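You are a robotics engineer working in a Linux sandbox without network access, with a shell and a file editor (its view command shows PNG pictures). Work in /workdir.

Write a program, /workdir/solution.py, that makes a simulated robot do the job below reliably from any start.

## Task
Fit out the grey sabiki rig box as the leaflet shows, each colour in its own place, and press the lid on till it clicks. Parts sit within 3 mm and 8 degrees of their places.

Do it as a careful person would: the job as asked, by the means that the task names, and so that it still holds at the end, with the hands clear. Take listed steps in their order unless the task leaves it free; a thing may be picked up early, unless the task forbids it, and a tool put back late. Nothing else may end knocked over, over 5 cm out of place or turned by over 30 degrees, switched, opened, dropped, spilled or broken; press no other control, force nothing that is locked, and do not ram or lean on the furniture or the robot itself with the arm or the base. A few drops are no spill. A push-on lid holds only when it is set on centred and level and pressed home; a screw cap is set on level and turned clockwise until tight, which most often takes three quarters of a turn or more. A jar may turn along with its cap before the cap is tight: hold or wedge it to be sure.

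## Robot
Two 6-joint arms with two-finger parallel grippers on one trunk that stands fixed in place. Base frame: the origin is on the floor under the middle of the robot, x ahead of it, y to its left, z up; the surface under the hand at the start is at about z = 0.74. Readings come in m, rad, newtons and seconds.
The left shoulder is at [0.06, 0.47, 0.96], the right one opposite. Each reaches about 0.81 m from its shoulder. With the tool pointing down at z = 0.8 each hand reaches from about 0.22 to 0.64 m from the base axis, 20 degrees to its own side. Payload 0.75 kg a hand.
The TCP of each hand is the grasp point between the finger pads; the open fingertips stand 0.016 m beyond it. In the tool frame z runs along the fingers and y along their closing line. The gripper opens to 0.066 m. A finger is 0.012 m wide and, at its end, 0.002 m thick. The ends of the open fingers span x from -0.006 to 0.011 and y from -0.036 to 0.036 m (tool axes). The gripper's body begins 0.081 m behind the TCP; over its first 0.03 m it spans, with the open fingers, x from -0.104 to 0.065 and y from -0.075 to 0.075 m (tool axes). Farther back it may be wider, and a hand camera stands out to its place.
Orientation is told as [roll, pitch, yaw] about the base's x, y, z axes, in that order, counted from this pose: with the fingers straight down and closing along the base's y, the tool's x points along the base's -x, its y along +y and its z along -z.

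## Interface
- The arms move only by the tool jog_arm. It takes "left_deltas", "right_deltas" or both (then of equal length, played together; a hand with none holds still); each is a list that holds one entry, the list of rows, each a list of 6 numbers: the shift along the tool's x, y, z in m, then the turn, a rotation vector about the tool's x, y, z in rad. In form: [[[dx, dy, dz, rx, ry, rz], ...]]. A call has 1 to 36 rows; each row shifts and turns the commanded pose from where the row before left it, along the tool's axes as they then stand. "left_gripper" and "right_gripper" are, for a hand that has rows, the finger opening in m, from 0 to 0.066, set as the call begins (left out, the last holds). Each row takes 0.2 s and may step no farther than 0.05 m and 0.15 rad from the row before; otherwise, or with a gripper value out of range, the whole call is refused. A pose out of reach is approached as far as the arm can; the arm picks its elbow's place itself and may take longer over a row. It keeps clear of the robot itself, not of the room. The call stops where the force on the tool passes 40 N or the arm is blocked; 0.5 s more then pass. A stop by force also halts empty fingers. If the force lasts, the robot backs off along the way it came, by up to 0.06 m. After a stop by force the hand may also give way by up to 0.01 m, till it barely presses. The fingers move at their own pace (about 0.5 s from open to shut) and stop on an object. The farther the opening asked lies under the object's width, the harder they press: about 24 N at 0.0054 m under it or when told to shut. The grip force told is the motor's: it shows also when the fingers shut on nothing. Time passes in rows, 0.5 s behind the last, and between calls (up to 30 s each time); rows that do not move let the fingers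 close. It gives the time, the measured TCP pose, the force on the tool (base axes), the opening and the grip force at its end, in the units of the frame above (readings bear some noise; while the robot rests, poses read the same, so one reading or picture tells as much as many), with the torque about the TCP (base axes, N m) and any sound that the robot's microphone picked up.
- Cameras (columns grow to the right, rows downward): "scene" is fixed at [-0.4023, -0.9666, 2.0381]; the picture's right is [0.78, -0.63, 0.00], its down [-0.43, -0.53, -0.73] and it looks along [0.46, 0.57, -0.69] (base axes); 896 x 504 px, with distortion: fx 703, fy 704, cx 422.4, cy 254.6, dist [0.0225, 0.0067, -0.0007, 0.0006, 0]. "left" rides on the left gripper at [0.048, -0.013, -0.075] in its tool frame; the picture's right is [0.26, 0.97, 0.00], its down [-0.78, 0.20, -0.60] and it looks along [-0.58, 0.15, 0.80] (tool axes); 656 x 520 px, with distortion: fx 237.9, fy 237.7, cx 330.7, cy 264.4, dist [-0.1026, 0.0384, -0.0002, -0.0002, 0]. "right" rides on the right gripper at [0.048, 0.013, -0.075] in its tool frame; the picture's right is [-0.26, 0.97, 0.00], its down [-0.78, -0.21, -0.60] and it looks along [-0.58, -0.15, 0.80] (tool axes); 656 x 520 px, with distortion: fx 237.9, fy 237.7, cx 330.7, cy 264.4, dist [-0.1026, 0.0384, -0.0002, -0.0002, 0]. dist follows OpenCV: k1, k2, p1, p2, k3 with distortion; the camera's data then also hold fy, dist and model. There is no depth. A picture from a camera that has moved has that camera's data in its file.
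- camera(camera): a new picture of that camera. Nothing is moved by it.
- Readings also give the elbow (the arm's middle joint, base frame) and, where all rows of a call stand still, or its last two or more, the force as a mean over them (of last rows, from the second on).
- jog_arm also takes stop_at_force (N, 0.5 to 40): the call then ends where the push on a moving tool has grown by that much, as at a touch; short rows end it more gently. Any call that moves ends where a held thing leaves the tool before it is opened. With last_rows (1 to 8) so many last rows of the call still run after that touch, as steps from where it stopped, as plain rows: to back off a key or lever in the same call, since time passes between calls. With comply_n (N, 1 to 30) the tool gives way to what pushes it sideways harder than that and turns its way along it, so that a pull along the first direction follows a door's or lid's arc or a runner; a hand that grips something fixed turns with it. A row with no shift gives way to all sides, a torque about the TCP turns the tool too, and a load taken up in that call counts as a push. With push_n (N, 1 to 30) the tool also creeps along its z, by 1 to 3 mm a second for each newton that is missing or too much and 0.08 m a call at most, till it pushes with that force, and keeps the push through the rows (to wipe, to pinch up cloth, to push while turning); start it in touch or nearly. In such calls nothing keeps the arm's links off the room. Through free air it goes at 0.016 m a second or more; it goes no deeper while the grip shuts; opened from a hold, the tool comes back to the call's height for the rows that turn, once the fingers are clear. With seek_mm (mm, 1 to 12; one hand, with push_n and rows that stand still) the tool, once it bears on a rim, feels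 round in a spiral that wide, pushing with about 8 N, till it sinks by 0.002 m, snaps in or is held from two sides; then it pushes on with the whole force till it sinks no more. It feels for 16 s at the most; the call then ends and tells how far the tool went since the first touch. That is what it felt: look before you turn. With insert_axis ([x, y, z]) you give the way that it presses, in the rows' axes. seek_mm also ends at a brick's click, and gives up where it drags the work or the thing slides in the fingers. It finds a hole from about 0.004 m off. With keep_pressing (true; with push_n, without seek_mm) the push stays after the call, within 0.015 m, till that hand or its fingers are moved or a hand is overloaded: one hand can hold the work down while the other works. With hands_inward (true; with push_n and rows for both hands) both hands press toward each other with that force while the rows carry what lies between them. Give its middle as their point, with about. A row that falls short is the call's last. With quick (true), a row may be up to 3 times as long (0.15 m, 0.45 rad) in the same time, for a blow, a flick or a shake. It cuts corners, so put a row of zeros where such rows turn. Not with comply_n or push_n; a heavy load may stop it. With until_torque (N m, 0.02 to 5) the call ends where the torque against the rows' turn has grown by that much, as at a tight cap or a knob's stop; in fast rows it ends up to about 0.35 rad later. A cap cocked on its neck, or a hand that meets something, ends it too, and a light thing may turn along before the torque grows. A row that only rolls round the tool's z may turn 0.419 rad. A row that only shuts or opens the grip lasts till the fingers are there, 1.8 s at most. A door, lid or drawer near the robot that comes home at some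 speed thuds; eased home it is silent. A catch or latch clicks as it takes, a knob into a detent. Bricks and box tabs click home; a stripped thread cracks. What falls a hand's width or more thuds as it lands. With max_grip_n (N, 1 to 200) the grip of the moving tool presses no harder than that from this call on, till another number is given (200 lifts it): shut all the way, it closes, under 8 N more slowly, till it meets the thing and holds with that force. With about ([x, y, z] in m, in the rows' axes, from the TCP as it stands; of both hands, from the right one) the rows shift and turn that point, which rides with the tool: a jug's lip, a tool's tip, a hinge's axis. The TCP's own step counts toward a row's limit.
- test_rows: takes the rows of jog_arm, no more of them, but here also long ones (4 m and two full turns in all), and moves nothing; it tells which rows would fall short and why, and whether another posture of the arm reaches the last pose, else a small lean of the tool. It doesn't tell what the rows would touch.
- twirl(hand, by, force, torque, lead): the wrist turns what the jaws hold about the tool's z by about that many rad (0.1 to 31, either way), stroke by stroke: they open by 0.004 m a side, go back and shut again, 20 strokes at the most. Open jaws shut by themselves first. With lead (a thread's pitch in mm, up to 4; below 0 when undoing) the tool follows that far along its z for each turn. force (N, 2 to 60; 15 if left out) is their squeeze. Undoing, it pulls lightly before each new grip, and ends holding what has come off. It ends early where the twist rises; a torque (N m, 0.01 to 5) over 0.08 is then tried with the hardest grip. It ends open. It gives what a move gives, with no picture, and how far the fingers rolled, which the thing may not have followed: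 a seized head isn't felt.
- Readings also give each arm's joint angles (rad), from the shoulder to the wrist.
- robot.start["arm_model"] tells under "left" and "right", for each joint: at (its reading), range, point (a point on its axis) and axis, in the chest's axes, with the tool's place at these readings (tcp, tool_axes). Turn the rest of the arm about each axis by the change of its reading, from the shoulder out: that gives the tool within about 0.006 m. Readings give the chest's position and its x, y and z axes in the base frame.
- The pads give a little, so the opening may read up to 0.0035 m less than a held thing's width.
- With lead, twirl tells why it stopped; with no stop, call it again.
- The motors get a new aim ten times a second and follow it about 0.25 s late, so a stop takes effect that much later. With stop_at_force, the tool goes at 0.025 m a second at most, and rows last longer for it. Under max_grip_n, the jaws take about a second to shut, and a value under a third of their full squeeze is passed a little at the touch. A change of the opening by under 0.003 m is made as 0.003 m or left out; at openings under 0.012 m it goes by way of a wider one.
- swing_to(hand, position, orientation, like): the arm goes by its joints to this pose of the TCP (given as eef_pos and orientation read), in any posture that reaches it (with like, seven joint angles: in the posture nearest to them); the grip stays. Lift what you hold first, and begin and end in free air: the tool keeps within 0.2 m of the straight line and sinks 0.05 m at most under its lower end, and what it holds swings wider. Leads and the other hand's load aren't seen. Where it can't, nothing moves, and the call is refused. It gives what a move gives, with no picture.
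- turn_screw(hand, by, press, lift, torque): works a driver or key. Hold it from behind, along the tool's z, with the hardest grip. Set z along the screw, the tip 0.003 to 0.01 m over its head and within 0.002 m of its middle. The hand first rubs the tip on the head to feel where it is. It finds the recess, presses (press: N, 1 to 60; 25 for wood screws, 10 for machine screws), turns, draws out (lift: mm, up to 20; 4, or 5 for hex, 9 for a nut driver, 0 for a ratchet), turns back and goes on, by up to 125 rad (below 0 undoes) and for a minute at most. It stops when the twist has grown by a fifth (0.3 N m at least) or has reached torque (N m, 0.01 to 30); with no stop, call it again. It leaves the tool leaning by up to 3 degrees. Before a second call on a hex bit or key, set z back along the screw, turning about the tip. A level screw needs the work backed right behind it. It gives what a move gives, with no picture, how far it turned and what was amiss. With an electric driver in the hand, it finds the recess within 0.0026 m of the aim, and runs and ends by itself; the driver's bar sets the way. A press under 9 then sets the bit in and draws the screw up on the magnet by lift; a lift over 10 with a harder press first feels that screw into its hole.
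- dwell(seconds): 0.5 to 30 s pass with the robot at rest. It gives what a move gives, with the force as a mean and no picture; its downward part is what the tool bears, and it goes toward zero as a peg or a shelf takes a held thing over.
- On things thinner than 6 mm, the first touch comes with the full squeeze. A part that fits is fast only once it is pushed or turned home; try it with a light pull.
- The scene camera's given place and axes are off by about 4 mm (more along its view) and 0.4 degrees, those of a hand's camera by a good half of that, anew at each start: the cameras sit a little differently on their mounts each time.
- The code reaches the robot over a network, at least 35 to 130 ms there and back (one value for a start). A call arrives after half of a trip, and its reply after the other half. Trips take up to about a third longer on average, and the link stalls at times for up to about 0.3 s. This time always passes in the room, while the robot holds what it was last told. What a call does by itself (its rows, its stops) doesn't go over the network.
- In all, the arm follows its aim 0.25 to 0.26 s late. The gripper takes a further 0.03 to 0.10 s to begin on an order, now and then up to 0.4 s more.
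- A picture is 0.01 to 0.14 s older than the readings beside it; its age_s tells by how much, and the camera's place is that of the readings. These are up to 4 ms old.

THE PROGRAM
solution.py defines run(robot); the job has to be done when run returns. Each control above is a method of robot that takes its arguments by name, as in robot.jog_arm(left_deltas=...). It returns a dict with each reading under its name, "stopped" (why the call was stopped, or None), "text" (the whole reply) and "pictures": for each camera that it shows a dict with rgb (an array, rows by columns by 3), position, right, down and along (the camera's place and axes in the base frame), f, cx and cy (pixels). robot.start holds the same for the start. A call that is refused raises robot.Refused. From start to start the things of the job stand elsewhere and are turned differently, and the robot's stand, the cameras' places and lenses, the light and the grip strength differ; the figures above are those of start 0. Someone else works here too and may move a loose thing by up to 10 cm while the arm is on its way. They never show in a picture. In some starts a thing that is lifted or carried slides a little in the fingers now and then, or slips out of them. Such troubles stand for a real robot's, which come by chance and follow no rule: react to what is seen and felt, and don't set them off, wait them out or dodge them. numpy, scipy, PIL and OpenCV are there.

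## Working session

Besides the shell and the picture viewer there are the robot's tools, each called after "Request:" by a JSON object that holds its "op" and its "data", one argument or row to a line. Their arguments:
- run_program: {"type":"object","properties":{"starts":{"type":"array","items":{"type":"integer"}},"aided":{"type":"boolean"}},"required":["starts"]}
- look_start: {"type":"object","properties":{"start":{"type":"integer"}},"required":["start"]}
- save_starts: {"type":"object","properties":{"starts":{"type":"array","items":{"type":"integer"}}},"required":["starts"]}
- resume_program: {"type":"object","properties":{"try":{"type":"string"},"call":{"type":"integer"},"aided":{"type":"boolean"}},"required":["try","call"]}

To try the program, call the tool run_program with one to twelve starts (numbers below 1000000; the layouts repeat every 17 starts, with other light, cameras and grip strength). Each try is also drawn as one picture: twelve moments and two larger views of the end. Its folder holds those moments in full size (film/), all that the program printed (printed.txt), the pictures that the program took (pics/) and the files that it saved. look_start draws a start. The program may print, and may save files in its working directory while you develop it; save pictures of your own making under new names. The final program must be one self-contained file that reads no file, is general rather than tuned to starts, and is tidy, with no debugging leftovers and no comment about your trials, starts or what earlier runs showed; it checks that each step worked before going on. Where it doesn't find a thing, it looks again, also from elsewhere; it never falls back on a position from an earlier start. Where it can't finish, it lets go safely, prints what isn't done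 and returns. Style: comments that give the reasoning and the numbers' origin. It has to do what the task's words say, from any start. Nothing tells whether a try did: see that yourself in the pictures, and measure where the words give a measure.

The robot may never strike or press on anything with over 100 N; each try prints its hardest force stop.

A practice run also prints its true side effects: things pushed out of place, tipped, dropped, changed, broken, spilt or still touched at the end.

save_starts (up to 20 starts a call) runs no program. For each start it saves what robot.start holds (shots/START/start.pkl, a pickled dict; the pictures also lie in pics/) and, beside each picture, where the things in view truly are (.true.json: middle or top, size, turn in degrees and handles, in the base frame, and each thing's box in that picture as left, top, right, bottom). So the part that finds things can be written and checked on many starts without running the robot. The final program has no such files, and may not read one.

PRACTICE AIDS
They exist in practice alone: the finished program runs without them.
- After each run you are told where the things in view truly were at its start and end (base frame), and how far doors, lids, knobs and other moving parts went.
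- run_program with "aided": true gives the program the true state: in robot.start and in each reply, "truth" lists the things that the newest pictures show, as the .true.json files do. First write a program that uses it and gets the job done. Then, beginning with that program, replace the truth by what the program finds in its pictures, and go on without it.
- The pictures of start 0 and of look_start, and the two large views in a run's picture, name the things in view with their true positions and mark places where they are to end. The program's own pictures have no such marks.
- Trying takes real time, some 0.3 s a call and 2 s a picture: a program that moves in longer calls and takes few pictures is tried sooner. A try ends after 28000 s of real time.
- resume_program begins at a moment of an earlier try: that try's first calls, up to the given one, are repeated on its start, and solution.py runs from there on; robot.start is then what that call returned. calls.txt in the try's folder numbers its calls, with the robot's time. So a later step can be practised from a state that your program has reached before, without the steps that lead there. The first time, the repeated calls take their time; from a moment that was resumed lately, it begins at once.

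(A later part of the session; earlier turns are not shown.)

Request:
{"op": "run_program", "data": {
  "starts": [1,2,3,4,5,6,7,9],
  "aided": true
}}

```text
start 1: the program ran to its end; ended at 959 s after 391 calls; force stops 0; side effects: none; picture: runs/034_start1/film.png
truly, at the start (base frame, m): sinker rack middle [0.34, 0.135, 0.773], turned -90.0 degrees; thinnest pencil sinker middle [0.325, 0.29, 0.783], turned -90.0 degrees; thin pencil sinker middle [0.325, 0.37, 0.783], turned -90.0 degrees; thick pencil sinker middle [0.325, 0.25, 0.783], turned -90.0 degrees; thickest pencil sinker middle [0.325, 0.33, 0.783], turned -90.0 degrees; long divider middle [0.56, -0.19, 0.774], turned -90.0 degrees; short divider middle [0.34, 0.04, 0.775], turned -90.0 degrees; short divider middle [0.34, -0.005, 0.775], turned -90.0 degrees; green bead tube middle [0.318, -0.162, 0.781], turned -38.0 degrees; pink bead tube middle [0.372, -0.164, 0.781], turned -87.0 degrees; snap carton middle [0.567, -0.044, 0.782], turned -113.0 degrees; red rig winder middle [0.465, 0.279, 0.784], turned 0.0 degrees; orange rig winder middle [0.465, 0.381, 0.784], turned 0.0 degrees; yellow rig winder middle [0.465, 0.211, 0.784], turned 0.0 degrees; green rig winder middle [0.465, 0.347, 0.784], turned 0.0 degrees; teal rig winder middle [0.465, 0.415, 0.784], turned 0.0 degrees
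truly, at the end (base frame, m): sinker rack middle [0.448, 0.118, 0.777], turned -90.0 degrees; thinnest pencil sinker middle [0.493, 0.088, 0.769], turned -106.0 degrees; thin pencil sinker middle [0.448, 0.131, 0.792], turned -144.0 degrees; thick pencil sinker middle [0.448, 0.109, 0.792], turned -16.0 degrees; thickest pencil sinker middle [0.448, 0.086, 0.792], turned -78.0 degrees; long divider middle [0.56, -0.19, 0.774], turned -90.0 degrees; short divider middle [0.34, 0.04, 0.775], turned -90.0 degrees; short divider middle [0.34, -0.005, 0.775], turned -90.0 degrees; green bead tube middle [0.318, -0.162, 0.781], turned -38.0 degrees; pink bead tube middle [0.372, -0.164, 0.781], turned -87.0 degrees; snap carton middle [0.567, -0.044, 0.782], turned -113.0 degrees; red rig winder middle [0.465, 0.279, 0.785], turned 0.0 degrees; orange rig winder middle [0.465, 0.381, 0.785], turned 0.0 degrees; yellow rig winder middle [0.465, 0.211, 0.785], turned 0.0 degrees; green rig winder middle [0.465, 0.347, 0.785], turned 0.0 degrees; teal rig winder middle [0.465, 0.415, 0.785], turned 0.0 degrees
10 mm sinker: the fingers have no room around it
10 mm sinker: the fingers have no room around it
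10 mm sinker: the fingers have no room around it
10 mm sinker: the fingers have no room around it
10 mm sinker: it is nowhere to be seen

start 2: the program ran to its end; ended at 904 s after 383 calls; force stops 0; side effects: none; picture: runs/034_start2/film.png
truly, at the start (base frame, m): sinker rack middle [0.328, 0.04, 0.773], turned -24.0 degrees; thinnest pencil sinker middle [0.325, 0.24, 0.783], turned -90.0 degrees; thin pencil sinker middle [0.325, 0.32, 0.783], turned -90.0 degrees; thick pencil sinker middle [0.325, 0.2, 0.783], turned -90.0 degrees; thickest pencil sinker middle [0.325, 0.28, 0.783], turned -90.0 degrees; long divider middle [0.56, -0.24, 0.774], turned -90.0 degrees; short divider middle [0.34, -0.01, 0.775], turned -90.0 degrees; short divider middle [0.34, -0.055, 0.775], turned -90.0 degrees; green bead tube middle [0.32, -0.171, 0.781], turned 0.0 degrees; pink bead tube middle [0.573, 0.06, 0.781], turned 85.0 degrees; snap carton middle [0.368, -0.157, 0.782], turned 12.0 degrees; red rig winder middle [0.465, 0.229, 0.784], turned 0.0 degrees; orange rig winder middle [0.465, 0.331, 0.784], turned 0.0 degrees; yellow rig winder middle [0.465, 0.161, 0.784], turned 0.0 degrees; green rig winder middle [0.465, 0.297, 0.784], turned 0.0 degrees; teal rig winder middle [0.465, 0.365, 0.784], turned 0.0 degrees
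truly, at the end (base frame, m): sinker rack middle [0.448, 0.068, 0.777], turned -90.0 degrees; thinnest pencil sinker middle [0.445, -0.014, 0.777], turned -152.0 degrees; thin pencil sinker middle [0.448, 0.081, 0.792], turned 76.0 degrees; thick pencil sinker middle [0.448, 0.059, 0.792], turned -35.0 degrees; thickest pencil sinker middle [0.448, 0.037, 0.792], turned -94.0 degrees; long divider middle [0.56, -0.24, 0.774], turned -90.0 degrees; short divider middle [0.34, -0.01, 0.775], turned -90.0 degrees; short divider middle [0.34, -0.055, 0.775], turned -90.0 degrees; green bead tube middle [0.32, -0.171, 0.781], turned 0.0 degrees; pink bead tube middle [0.573, 0.06, 0.781], turned 85.0 degrees; snap carton middle [0.368, -0.157, 0.782], turned 12.0 degrees; red rig winder middle [0.465, 0.229, 0.785], turned 0.0 degrees; orange rig winder middle [0.465, 0.331, 0.785], turned 0.0 degrees; yellow rig winder middle [0.465, 0.161, 0.785], turned 0.0 degrees; green rig winder middle [0.465, 0.297, 0.785], turned 0.0 degrees; teal rig winder middle [0.465, 0.365, 0.785], turned 0.0 degrees
12 mm sinker: the fingers have no room around it
12 mm sinker: it is nowhere to be seen

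start 3: the program ran to its end; ended at 972 s after 400 calls; force stops 0; side effects: none; picture: runs/034_start3/film.png
truly, at the start (base frame, m): sinker rack middle [0.318, 0.052, 0.773], turned 171.0 degrees; thinnest pencil sinker middle [0.325, 0.24, 0.783], turned -90.0 degrees; thin pencil sinker middle [0.325, 0.32, 0.783], turned -90.0 degrees; thick pencil sinker middle [0.325, 0.2, 0.783], turned -90.0 degrees; thickest pencil sinker middle [0.325, 0.28, 0.783], turned -90.0 degrees; long divider middle [0.56, -0.24, 0.774], turned -90.0 degrees; short divider middle [0.34, -0.01, 0.775], turned -90.0 degrees; short divider middle [0.34, -0.055, 0.775], turned -90.0 degrees; green bead tube middle [0.615, -0.215, 0.751], turned 71.0 degrees; pink bead tube middle [0.388, -0.086, 0.781], turned 53.0 degrees; snap carton middle [0.33, -0.114, 0.782], turned -69.0 degrees; red rig winder middle [0.465, 0.229, 0.784], turned 0.0 degrees; orange rig winder middle [0.465, 0.331, 0.784], turned 0.0 degrees; yellow rig winder middle [0.465, 0.161, 0.784], turned 0.0 degrees; green rig winder middle [0.465, 0.297, 0.784], turned 0.0 degrees; teal rig winder middle [0.465, 0.365, 0.784], turned 0.0 degrees
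truly, at the end (base frame, m): sinker rack middle [0.449, 0.068, 0.777], turned -89.0 degrees; thinnest pencil sinker middle [0.449, 0.102, 0.792], turned -136.0 degrees; thin pencil sinker middle [0.45, 0.08, 0.792], turned 179.0 degrees; thick pencil sinker middle [0.449, 0.058, 0.792], turned 11.0 degrees; thickest pencil sinker middle [0.45, 0.037, 0.792], turned 12.0 degrees; long divider middle [0.561, -0.24, 0.774], turned -90.0 degrees; short divider middle [0.34, -0.01, 0.775], turned -90.0 degrees; short divider middle [0.34, -0.055, 0.775], turned -90.0 degrees; green bead tube middle [0.615, -0.215, 0.751], turned 71.0 degrees; pink bead tube middle [0.388, -0.086, 0.781], turned 54.0 degrees; snap carton middle [0.331, -0.114, 0.782], turned -69.0 degrees; red rig winder middle [0.465, 0.229, 0.785], turned 0.0 degrees; orange rig winder middle [0.465, 0.331, 0.785], turned 0.0 degrees; yellow rig winder middle [0.465, 0.161, 0.785], turned 0.0 degrees; green rig winder middle [0.465, 0.297, 0.785], turned 0.0 degrees; teal rig winder middle [0.465, 0.365, 0.785], turned 0.0 degrees
14 mm sinker: it slipped out of the fingers
10 mm sinker: the fingers have no room around it

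start 4: the program ran to its end; ended at 863 s after 333 calls; force stops 0; side effects: none; picture: runs/034_start4/film.png
truly, at the start (base frame, m): sinker rack middle [0.327, 0.063, 0.773], turned -177.0 degrees; thinnest pencil sinker middle [0.325, 0.24, 0.783], turned -90.0 degrees; thin pencil sinker middle [0.325, 0.32, 0.783], turned -90.0 degrees; thick pencil sinker middle [0.325, 0.2, 0.783], turned -90.0 degrees; thickest pencil sinker middle [0.325, 0.28, 0.783], turned -90.0 degrees; long divider middle [0.56, -0.24, 0.774], turned -90.0 degrees; short divider middle [0.34, -0.01, 0.775], turned -90.0 degrees; short divider middle [0.34, -0.055, 0.775], turned -90.0 degrees; green bead tube middle [0.611, -0.258, 0.763], turned -140.0 degrees; pink bead tube middle [0.61, -0.077, 0.751], turned -72.0 degrees; snap carton middle [0.316, -0.241, 0.782], turned -24.0 degrees; red rig winder middle [0.465, 0.229, 0.784], turned 0.0 degrees; orange rig winder middle [0.465, 0.331, 0.784], turned 0.0 degrees; yellow rig winder middle [0.465, 0.161, 0.784], turned 0.0 degrees; green rig winder middle [0.465, 0.297, 0.784], turned 0.0 degrees; teal rig winder middle [0.465, 0.365, 0.784], turned 0.0 degrees
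truly, at the end (base frame, m): sinker rack middle [0.458, 0.067, 0.779], turned -90.0 degrees; thinnest pencil sinker middle [0.325, 0.24, 0.783], turned -90.0 degrees; thin pencil sinker middle [0.325, 0.32, 0.783], turned -90.0 degrees; thick pencil sinker middle [0.161, 0.118, 0.053], turned 79.0 degrees; thickest pencil sinker middle [0.456, 0.035, 0.793], turned 179.0 degrees; long divider middle [0.56, -0.24, 0.774], turned -90.0 degrees; short divider middle [0.34, -0.01, 0.775], turned -90.0 degrees; short divider middle [0.34, -0.055, 0.775], turned -90.0 degrees; green bead tube middle [0.611, -0.258, 0.763], turned -140.0 degrees; pink bead tube middle [0.61, -0.077, 0.751], turned -72.0 degrees; snap carton middle [0.316, -0.241, 0.782], turned -24.0 degrees; red rig winder middle [0.465, 0.229, 0.785], turned 0.0 degrees; orange rig winder middle [0.465, 0.331, 0.785], turned 0.0 degrees; yellow rig winder middle [0.465, 0.161, 0.785], turned 0.0 degrees; green rig winder middle [0.465, 0.297, 0.785], turned 0.0 degrees; teal rig winder middle [0.465, 0.365, 0.785], turned 0.0 degrees
14 mm sinker: the fingers have no room around it
14 mm sinker: a finger came down on something
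14 mm sinker: a finger came down on something
14 mm sinker: a finger came down on something
14 mm sinker: it slipped out of the fingers

start 5: the program ran to its end; ended at 828 s after 339 calls; force stops 0; side effects: none; picture: runs/034_start5/film.png
truly, at the start (base frame, m): sinker rack middle [0.34, 0.085, 0.773], turned -90.0 degrees; thinnest pencil sinker middle [0.325, 0.24, 0.783], turned -90.0 degrees; thin pencil sinker middle [0.325, 0.32, 0.783], turned -90.0 degrees; thick pencil sinker middle [0.325, 0.2, 0.783], turned -90.0 degrees; thickest pencil sinker middle [0.325, 0.28, 0.783], turned -90.0 degrees; long divider middle [0.56, -0.24, 0.774], turned -90.0 degrees; short divider middle [0.34, -0.01, 0.775], turned -90.0 degrees; short divider middle [0.34, -0.055, 0.775], turned -90.0 degrees; green bead tube middle [0.58, -0.009, 0.781], turned -176.0 degrees; pink bead tube middle [0.392, -0.046, 0.781], turned -4.0 degrees; snap carton middle [0.353, -0.179, 0.782], turned -116.0 degrees; red rig winder middle [0.465, 0.229, 0.784], turned 0.0 degrees; orange rig winder middle [0.465, 0.331, 0.784], turned 0.0 degrees; yellow rig winder middle [0.465, 0.161, 0.784], turned 0.0 degrees; green rig winder middle [0.465, 0.297, 0.784], turned 0.0 degrees; teal rig winder middle [0.465, 0.365, 0.784], turned 0.0 degrees
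truly, at the end (base frame, m): sinker rack middle [0.448, 0.068, 0.777], turned -90.0 degrees; thinnest pencil sinker middle [0.448, 0.103, 0.792], turned -84.0 degrees; thin pencil sinker middle [0.448, 0.081, 0.792], turned -108.0 degrees; thick pencil sinker middle [0.448, 0.059, 0.792], turned 39.0 degrees; thickest pencil sinker middle [0.448, 0.037, 0.792], turned -82.0 degrees; long divider middle [0.56, -0.24, 0.774], turned -90.0 degrees; short divider middle [0.34, -0.01, 0.775], turned -90.0 degrees; short divider middle [0.34, -0.055, 0.775], turned -90.0 degrees; green bead tube middle [0.58, -0.009, 0.781], turned -176.0 degrees; pink bead tube middle [0.392, -0.046, 0.781], turned -4.0 degrees; snap carton middle [0.353, -0.179, 0.782], turned -116.0 degrees; red rig winder middle [0.465, 0.229, 0.785], turned 0.0 degrees; orange rig winder middle [0.465, 0.331, 0.785], turned 0.0 degrees; yellow rig winder middle [0.465, 0.161, 0.785], turned 0.0 degrees; green rig winder middle [0.465, 0.297, 0.785], turned 0.0 degrees; teal rig winder middle [0.465, 0.365, 0.785], turned 0.0 degrees

start 6: the program ran to its end; ended at 631 s after 258 calls; force stops 0; side effects: none; picture: runs/034_start6/film.png
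truly, at the start (base frame, m): sinker rack middle [0.351, 0.075, 0.773], turned -95.0 degrees; thinnest pencil sinker middle [0.325, 0.24, 0.783], turned -90.0 degrees; thin pencil sinker middle [0.325, 0.32, 0.783], turned -90.0 degrees; thick pencil sinker middle [0.325, 0.2, 0.783], turned -90.0 degrees; thickest pencil sinker middle [0.325, 0.28, 0.783], turned -90.0 degrees; long divider middle [0.56, -0.24, 0.774], turned -90.0 degrees; short divider middle [0.34, -0.01, 0.775], turned -90.0 degrees; short divider middle [0.34, -0.055, 0.775], turned -90.0 degrees; green bead tube middle [0.606, -0.225, 0.763], turned 88.0 degrees; pink bead tube middle [0.358, -0.081, 0.781], turned 178.0 degrees; snap carton middle [0.368, -0.203, 0.782], turned -64.0 degrees; red rig winder middle [0.465, 0.229, 0.784], turned 0.0 degrees; orange rig winder middle [0.465, 0.331, 0.784], turned 0.0 degrees; yellow rig winder middle [0.465, 0.161, 0.784], turned 0.0 degrees; green rig winder middle [0.465, 0.297, 0.784], turned 0.0 degrees; teal rig winder middle [0.465, 0.365, 0.784], turned 0.0 degrees
truly, at the end (base frame, m): sinker rack middle [0.448, 0.068, 0.777], turned -90.0 degrees; thinnest pencil sinker middle [0.448, 0.103, 0.792], turned -66.0 degrees; thin pencil sinker middle [0.448, 0.081, 0.792], turned -131.0 degrees; thick pencil sinker middle [0.448, 0.058, 0.792], turned -40.0 degrees; thickest pencil sinker middle [0.448, 0.036, 0.792], turned -121.0 degrees; long divider middle [0.56, -0.24, 0.774], turned -90.0 degrees; short divider middle [0.34, -0.01, 0.775], turned -90.0 degrees; short divider middle [0.34, -0.055, 0.775], turned -90.0 degrees; green bead tube middle [0.606, -0.225, 0.763], turned 88.0 degrees; pink bead tube middle [0.358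, -0.081, 0.781], turned 178.0 degrees; snap carton middle [0.368, -0.203, 0.782], turned -64.0 degrees; red rig winder middle [0.465, 0.229, 0.785], turned 0.0 degrees; orange rig winder middle [0.465, 0.331, 0.785], turned 0.0 degrees; yellow rig winder middle [0.465, 0.161, 0.785], turned 0.0 degrees; green rig winder middle [0.465, 0.297, 0.785], turned 0.0 degrees; teal rig winder middle [0.465, 0.365, 0.785], turned 0.0 degrees
14 mm sinker: a finger came down on something

start 7: the program ran to its end; ended at 630 s after 263 calls; force stops 0; side effects: none; picture: runs/034_start7/film.png
truly, at the start (base frame, m): sinker rack middle [0.388, 0.02, 0.773], turned 92.0 degrees; thinnest pencil sinker middle [0.325, 0.24, 0.783], turned -90.0 degrees; thin pencil sinker middle [0.325, 0.32, 0.783], turned -90.0 degrees; thick pencil sinker middle [0.325, 0.2, 0.783], turned -90.0 degrees; thickest pencil sinker middle [0.325, 0.28, 0.783], turned -90.0 degrees; long divider middle [0.56, -0.24, 0.774], turned -90.0 degrees; short divider middle [0.34, -0.01, 0.775], turned -90.0 degrees; short divider middle [0.34, -0.055, 0.775], turned -90.0 degrees; green bead tube middle [0.317, -0.097, 0.781], turned -87.0 degrees; pink bead tube middle [0.357, -0.115, 0.781], turned -143.0 degrees; snap carton middle [0.351, -0.248, 0.782], turned -155.0 degrees; red rig winder middle [0.465, 0.229, 0.784], turned 0.0 degrees; orange rig winder middle [0.465, 0.331, 0.784], turned 0.0 degrees; yellow rig winder middle [0.465, 0.161, 0.784], turned 0.0 degrees; green rig winder middle [0.465, 0.297, 0.784], turned 0.0 degrees; teal rig winder middle [0.465, 0.365, 0.784], turned 0.0 degrees
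truly, at the end (base frame, m): sinker rack middle [0.448, 0.068, 0.777], turned -90.0 degrees; thinnest pencil sinker middle [0.448, 0.102, 0.792], turned 38.0 degrees; thin pencil sinker middle [0.448, 0.08, 0.792], turned -24.0 degrees; thick pencil sinker middle [0.447, 0.059, 0.792], turned 152.0 degrees; thickest pencil sinker middle [0.447, 0.037, 0.792], turned -123.0 degrees; long divider middle [0.56, -0.24, 0.774], turned -90.0 degrees; short divider middle [0.34, -0.009, 0.775], turned -90.0 degrees; short divider middle [0.34, -0.055, 0.775], turned -90.0 degrees; green bead tube middle [0.317, -0.097, 0.781], turned -87.0 degrees; pink bead tube middle [0.357, -0.115, 0.781], turned -143.0 degrees; snap carton middle [0.351, -0.248, 0.782], turned -155.0 degrees; red rig winder middle [0.465, 0.229, 0.785], turned 0.0 degrees; orange rig winder middle [0.465, 0.331, 0.785], turned 0.0 degrees; yellow rig winder middle [0.465, 0.161, 0.785], turned 0.0 degrees; green rig winder middle [0.465, 0.297, 0.785], turned 0.0 degrees; teal rig winder middle [0.465, 0.365, 0.785], turned 0.0 degrees
10 mm sinker: it does not go in as it is held

start 9: the program ran to its end; ended at 645 s after 254 calls; force stops 0; side effects: none; picture: runs/034_start9/film.png
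truly, at the start (base frame, m): sinker rack middle [0.38, 0.062, 0.773], turned -78.0 degrees; thinnest pencil sinker middle [0.325, 0.24, 0.783], turned -90.0 degrees; thin pencil sinker middle [0.325, 0.32, 0.783], turned -90.0 degrees; thick pencil sinker middle [0.325, 0.2, 0.783], turned -90.0 degrees; thickest pencil sinker middle [0.325, 0.28, 0.783], turned -90.0 degrees; long divider middle [0.56, -0.24, 0.774], turned -90.0 degrees; short divider middle [0.34, -0.01, 0.775], turned -90.0 degrees; short divider middle [0.34, -0.055, 0.775], turned -90.0 degrees; green bead tube middle [0.35, -0.153, 0.781], turned 69.0 degrees; pink bead tube middle [0.376, -0.22, 0.781], turned 177.0 degrees; snap carton middle [0.385, -0.03, 0.782], turned -2.0 degrees; red rig winder middle [0.465, 0.229, 0.784], turned 0.0 degrees; orange rig winder middle [0.465, 0.331, 0.784], turned 0.0 degrees; yellow rig winder middle [0.465, 0.161, 0.784], turned 0.0 degrees; green rig winder middle [0.465, 0.297, 0.784], turned 0.0 degrees; teal rig winder middle [0.465, 0.365, 0.784], turned 0.0 degrees
truly, at the end (base frame, m): sinker rack middle [0.448, 0.068, 0.777], turned -90.0 degrees; thinnest pencil sinker middle [0.448, 0.102, 0.792], turned -89.0 degrees; thin pencil sinker middle [0.448, 0.08, 0.792], turned -163.0 degrees; thick pencil sinker middle [0.448, 0.059, 0.792], turned -90.0 degrees; thickest pencil sinker middle [0.448, 0.037, 0.792], turned -102.0 degrees; long divider middle [0.558, -0.24, 0.774], turned -90.0 degrees; short divider middle [0.34, -0.01, 0.775], turned -90.0 degrees; short divider middle [0.34, -0.055, 0.775], turned -90.0 degrees; green bead tube middle [0.349, -0.153, 0.781], turned 69.0 degrees; pink bead tube middle [0.375, -0.22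, 0.781], turned 177.0 degrees; snap carton middle [0.385, -0.03, 0.782], turned -2.0 degrees; red rig winder middle [0.465, 0.229, 0.785], turned 180.0 degrees; orange rig winder middle [0.465, 0.331, 0.785], turned -180.0 degrees; yellow rig winder middle [0.465, 0.161, 0.785], turned -180.0 degrees; green rig winder middle [0.465, 0.297, 0.785], turned 180.0 degrees; teal rig winder middle [0.465, 0.365, 0.785], turned 0.0 degrees
12 mm sinker: the fingers shut to 0.0 mm on 43.0 mm
12 mm sinker: it slipped out of the fingers
12 mm sinker: it slipped out of the fingers
```

```bash
cd /workdir && ls src dev tmp/src_030 && wc -l src/*.py && diff -r tmp/src_030 src | wc -l
```

```text
dev:
D.json
armdata.py
build.py
cam.py
conf.py
dr.sh
e1.py
e10.py
e11.py
e2.py
e3.py
e4.py
e5.py
e6.py
e7.py
e8.py
e9.py
ed.py
fake.py
far.py
fitD.py
fitF.py
gi.py
hooks.py
kin.py
ld.sh
lg.sh
lib.py
model0.py
ortho.py
ov.py
pairs.py
reg.py
show.py
sum.py
tconf.py
tconf.sh
tf2.sh
tfind.py
tmc.py
tplan.py
util.py

src:
10_geom.py
20_vision.py
30_kit.py
40_parts.py
50_arm.py
60_plan.py
70_find.py
80_bench.py
85_work.py

tmp/src_030:
10_geom.py
20_vision.py
30_kit.py
40_parts.py
50_arm.py
60_plan.py
70_find.py
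80_bench.py
85_work.py
   202 src/10_geom.py
   275 src/20_vision.py
    62 src/30_kit.py
   290 src/40_parts.py
   320 src/50_arm.py
   237 src/60_plan.py
   299 src/70_find.py
   304 src/80_bench.py
   415 src/85_work.py
  2404 total
115
```

```bash
cd /workdir && diff -ru tmp/src_030 src
```

```text
diff -ru tmp/src_030/20_vision.py src/20_vision.py
--- tmp/src_030/20_vision.py	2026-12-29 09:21:20.961912461 +0000
+++ src/20_vision.py	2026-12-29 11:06:00.759128716 +0000
@@ -13,6 +13,7 @@
         self.told = pose(1000 * np.array(picture["position"]), squared_up(axes))
         self.pose = self.told
         self.hand = []          # the bodies that ride with the camera and hide part of its picture
+        self.before = None      # an earlier view of the same camera from the same place
 
     @property
     def eye(self):
@@ -44,6 +45,9 @@
     def colours(self, pixels):
         return lookup(self.rgb, pixels)
 
+    def logs(self):
+        return np.log(cv2.GaussianBlur(self.rgb, (0, 0), 0.7) + DARK)
+
     @functools.lru_cache(maxsize=5)
     def slopes(self, blur):
         """Gradients in x and y of the blurred picture, and that picture."""
diff -ru tmp/src_030/40_parts.py src/40_parts.py
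--- tmp/src_030/40_parts.py	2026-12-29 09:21:20.961993701 +0000
+++ src/40_parts.py	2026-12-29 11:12:40.179618188 +0000
@@ -66,6 +66,8 @@
         self.tolerance = (2.7, 7)       # the task's 3 mm and 8 degrees, less what the camera may be off
         self.snaps = False              # whether it clicks home
         self.labels = []                # what tells its sides apart: a face's pose and its picture, 2 px a millimetre
+        self.eye = None                 # or what tells its ends apart: the middle of a ring of brass wire
+        self.shortfalls = (0, 3)        # mm by which the fingers may stay above a grip, where nothing else will do
         self.half = np.abs(self.shape.corners).max(0)
         self.tallest = min(self.half.max() / 1.2, 30)       # how high its middle can be with it other than upright
         self.footing = SLOTTED
@@ -186,12 +188,13 @@
 
 def make_sinker(radius, rack):
     solids = [lathe([(radius, -21.5), (radius, 12.5), (radius / 2, 16.5)], (105, 98, 95))]
-    holds = [((0, 0, z), level(a), 2 * radius, cost) for a in range(0, 180, 15) for z, cost in ((8.5, 0), (0, 0.5))]
+    holds = [((0, 0, z), level(a), 2 * radius, cost) for a in range(0, 180, 15) for z, cost in ((8.5, 0), (0, 0.5), (-15, 1))]
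     holds.append(((0, 0, 0), Z, 43, 1.5))       # end to end, with its eye
     berth = Berth(pose((0, HOLES[radius], 15 - HOLE_DEPTH + 21.5)), [HOLE_DEPTH])
     sinker = Part(f"{2 * radius} mm sinker", solids, berth, holds, axis=Z, spare=4,
                   homes=[Berth(pose((STRIP_X, STRIP_YS[radius], 3 + 21.5)), [9])])
-    sinker.host = rack
+    sinker.host, sinker.eye = rack, 18.5 * Z
+    sinker.shortfalls += (7.5,)         # from a winder's slot, no more than a pinch of it stands out
     return sinker
 
 
diff -ru tmp/src_030/60_plan.py src/60_plan.py
--- tmp/src_030/60_plan.py	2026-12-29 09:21:20.962008791 +0000
+++ src/60_plan.py	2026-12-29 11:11:02.885186587 +0000
@@ -204,8 +204,7 @@
             bias[self.arms.index(arm)] += 0.4 * alike
         if favoured is not None:
             bias[self.arms.index(favoured[0]), favoured[1]] -= 0.5
-        # Where nothing else will do, the fingertips may come to rest on something a little short of the grip.
-        for self.short in (0, 3):
+        for self.short in self.part.shortfalls:
             cost = self._rate([Berth(self.part.pose)], self.short)[:, 0] + bias
             if (cost + self._onward()).min() > self.REGRIP + 0.5:
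                 self._add_stops()
diff -ru tmp/src_030/70_find.py src/70_find.py
--- tmp/src_030/70_find.py	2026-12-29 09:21:20.961945621 +0000
+++ src/70_find.py	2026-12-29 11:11:02.885766917 +0000
@@ -31,10 +31,10 @@
     def __init__(self, view, bodies):
         columns, rows = (np.arange((self.PITCH - 1) / 2, size, self.PITCH) for size in view.size)
         pixels = np.stack(np.meshgrid(columns, rows), -1).reshape(-1, 2)
-        _, colour, owner = cast(bodies + view.hand, view.eye, view.rays(pixels))
+        depth, colour, owner = cast(bodies + view.hand, view.eye, view.rays(pixels))
         board = (colour == BOARD).all(1)
         self.gain = np.median(view.colours(pixels[board]) / BOARD, 0) if board.sum() > 30 else np.ones(3)
-        self.logs = np.log(cv2.GaussianBlur(view.rgb, (0, 0), 0.7) + DARK)
+        self.logs = view.logs()
 
         def as_picture(values):
             return cv2.resize(values.reshape(len(rows), len(columns), -1).astype(np.float32), tuple(view.size))
@@ -44,6 +44,14 @@
         self.free = 1 - cv2.dilate(as_picture(hidden), np.ones((7, 7)))
         self.known = as_picture(colour)
         self.explained = cv2.dilate(self.like(self.known), np.ones((5, 5)))
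+        self.new = None         # from 0 to 1, how much each pixel differs from an earlier view's
+        if view.before:
+            moved = as_picture(view.before.pixels(view.eye + view.rays(pixels) * depth.clip(0, 999)[:, None]) - pixels)
+            gained = (self.logs - lookup(view.before.logs(), np.dstack(np.indices(self.free.shape)[::-1]) + moved)).mean(-1)
+            gained -= np.median(gained[self.free > 0.5])
+            # A thing that has come also darkens what is around it, so only what is lighter counts in full.
+            change = cv2.medianBlur((100 * np.maximum(gained, -0.4 * gained)).clip(0, 99).astype(np.uint8), 9) / np.float32(10)
+            self.new = change ** 4 / (change ** 4 + 1) * as_picture(depth < 260)
 
     def like(self, colour, mirror=0.0):
         """From 0 to 1 for each pixel. The colour may have taken on the board's tint by the share 'mirror'."""
@@ -62,8 +70,10 @@
         if colour is None:
             return self.pits()
         like = self.like(colour, mirror=float(np.ptp(colour) < 20))     # lead and white plastic reflect the board
-        # In the grey box, a darker or lighter grey may be mere light and shade.
+        # In the grey box, a darker or lighter grey may be mere light and shade. Only an earlier view can tell.
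         kin = cv2.dilate((unit(self.known) @ unit(colour) > 0.998).astype(np.float32), np.ones((5, 5))) * (max(colour) < 150)
+        if self.new is not None:
+            return (self.new * like / (like + self.explained * (1 - kin) + 0.01)).astype(np.float32)
         return (like / (like + np.maximum(self.explained, 3 * like * kin) + 0.01)).astype(np.float32)
 
     def pits(self):
@@ -129,8 +139,18 @@
             scores[np.linalg.norm(poses[:, :3, 3] - best[:3, 3], axis=1) < max(10, part.shape.radius / 2.5)] = 0
 
 
+def brass_vote(view, point):
+    """From 0 to 1, how clearly a line that is yellower than its surroundings shows within 3.5 mm of a point."""
+    pixels = view.pixels(point + np.dstack(np.mgrid[-9:9:0.5, -9:9:0.5]) @ view.pose[:3, :2].T)
+    yellow = cv2.GaussianBlur(np.log(view.colours(pixels) + DARK) @ np.float32([0.5, 0.5, -1]), (0, 0), 1)
+    lines = cv2.morphologyEx(yellow, cv2.MORPH_TOPHAT, np.ones((11, 11))) * view.shows(pixels)
+    return float(np.interp(lines[11:-11, 11:-11].max(), (0.1, 0.35), (0, 1)))       # from mere grain to wire in the shade
+
+
 def label_vote(view, part, where):
-    """From -1 to 1, how well the side that faces the camera shows the part's label the right way round."""
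+    """From -1 to 1, how well the side that faces the camera shows the part's label or eye the right way round."""
+    if part.eye is not None:
+        return brass_vote(view, carry(where, part.eye))
     for face, label in part.labels:
         if unit(carry(inverse(where @ face), view.eye))[2] > 0.2:
             up, right = np.meshgrid(*(np.arange(-size / 4 - 3.5, size / 4 + 3.5, 0.5) for size in label.shape), indexing="ij")
diff -ru tmp/src_030/80_bench.py src/80_bench.py
--- tmp/src_030/80_bench.py	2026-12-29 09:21:20.961977181 +0000
+++ src/80_bench.py	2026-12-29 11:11:02.886431767 +0000
@@ -13,6 +13,7 @@
         self.arms = [Arm(robot, side) for side in ("right", "left")]
         self.fixtures, self.ground = [self.kit], None
         self.working = None     # the arm that is out over the board
+        self.box_views = []     # views of the box before any sinker is carried over it, each with its arm
 
     def standing(self, *but):
         but += tuple(arm.load.part for arm in self.arms if arm.load)
@@ -193,6 +194,17 @@
                     return self.look(arm)
         return None
 
+    def picture_box(self):
+        """A sinker that falls into the box is grey on grey. It will show only against these views."""
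+        views = (self.look_at((-25, y), 125) for y in (-50, 20, 90))
+        self.box_views = [(view, self.working) for view in views if view]
+
+    def look_again(self, before, arm):
+        self.travel(arm, before.pose @ inverse(arm.mount), WIDE_OPEN)
+        view = self.look(arm)
+        view.before = before
+        return view
+
     def first_look(self, arm, spots):
         """Look from high up till the arm knows where it is."""
         for spot in spots:
@@ -247,19 +259,23 @@
 
     def find(self, part, view=None):
         """Look for a part around where it last was, then all over the table. Returns whether it shows."""
+        def likeliest(views):
+            hunch = Sighting(score=Sighting.FAINT)
+            for each in filter(None, views):
+                hunch = search(each, part, self.around(), self.terrain(), hunch, known=examined)
+            return [] if hunch.pose is None else [hunch]
+
         def hunches():
             views = self.views_around(part.last)
-            near = Sighting(score=Sighting.FAINT)
-            for each in filter(None, [view] + views):
-                near = search(each, part, self.around(), self.terrain(), near, known=examined)
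-            if near.pose is not None:
+            for near in likeliest([view] + views):
                 yield near, views if np.linalg.norm((near.pose - part.last)[:2, 3]) < 25 else None
             yield Sighting(part.last, PERCHED, 0), views        # too far tipped, maybe, for the search to know it
+            if part.host:
+                views = [self.look_again(*pair) for pair in self.box_views]
+                examined.clear()
+                yield from ((in_box, views) for in_box in likeliest(views))
             for spot in sorted(self.LOOKOUTS, key=lambda spot: np.linalg.norm(spot - part.last[:2, 3])):
-                wide = self.look_at(spot, 220)
-                far = wide and search(wide, part, self.around(), self.terrain(), Sighting(score=Sighting.FAINT), known=examined)
-                if far and far.pose is not None:
-                    yield far, None
+                yield from ((far, None) for far in likeliest([self.look_at(spot, 220)]))
 
         part.lose()
         best, examined = Sighting(), []
diff -ru tmp/src_030/85_work.py src/85_work.py
--- tmp/src_030/85_work.py	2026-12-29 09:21:20.961962001 +0000
+++ src/85_work.py	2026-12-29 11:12:40.179277378 +0000
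@@ -101,6 +101,9 @@
     route, arm, grip = approach(bench, part)
     goal, width, opening = part.pose @ part.grips[grip], part.widths[grip], arm.gap
     above = clear_of(bench.terrain(), goal, opening, 5)
+    # The fingertips may come to rest on something. But ribs between them have to be passed over as they shut.
+    wide, shut = (route.terrain.room(goal[None], finger_points(gap, gap), 0.9)[0] for gap in (opening, width))
+    goal = raised(goal, np.clip(0.3 - shut if shut < wide - 1 else -3 - wide, 0, route.short))
     bench.check(arm, arm.land(above, then=line(above, goal, 3.5)))
     if arm.miss(goal, TIPS)[1] > 4.5 + route.short / 2:
         bench.check(arm, arm.shift(raised(above, 10)))
@@ -372,6 +375,8 @@
     *contents, lid = bench.parts
     for _ in range(4):
         for group in bench.steps[:-1]:
+            if group[0].host and not bench.box_views:
+                bench.picture_box()
             # Within a step the order is free, and a part that is hemmed in may have room once the others are in.
             failed = [part for part in group if not fit(bench, part)]
             if not all(fit(bench, part) for part in failed):
```

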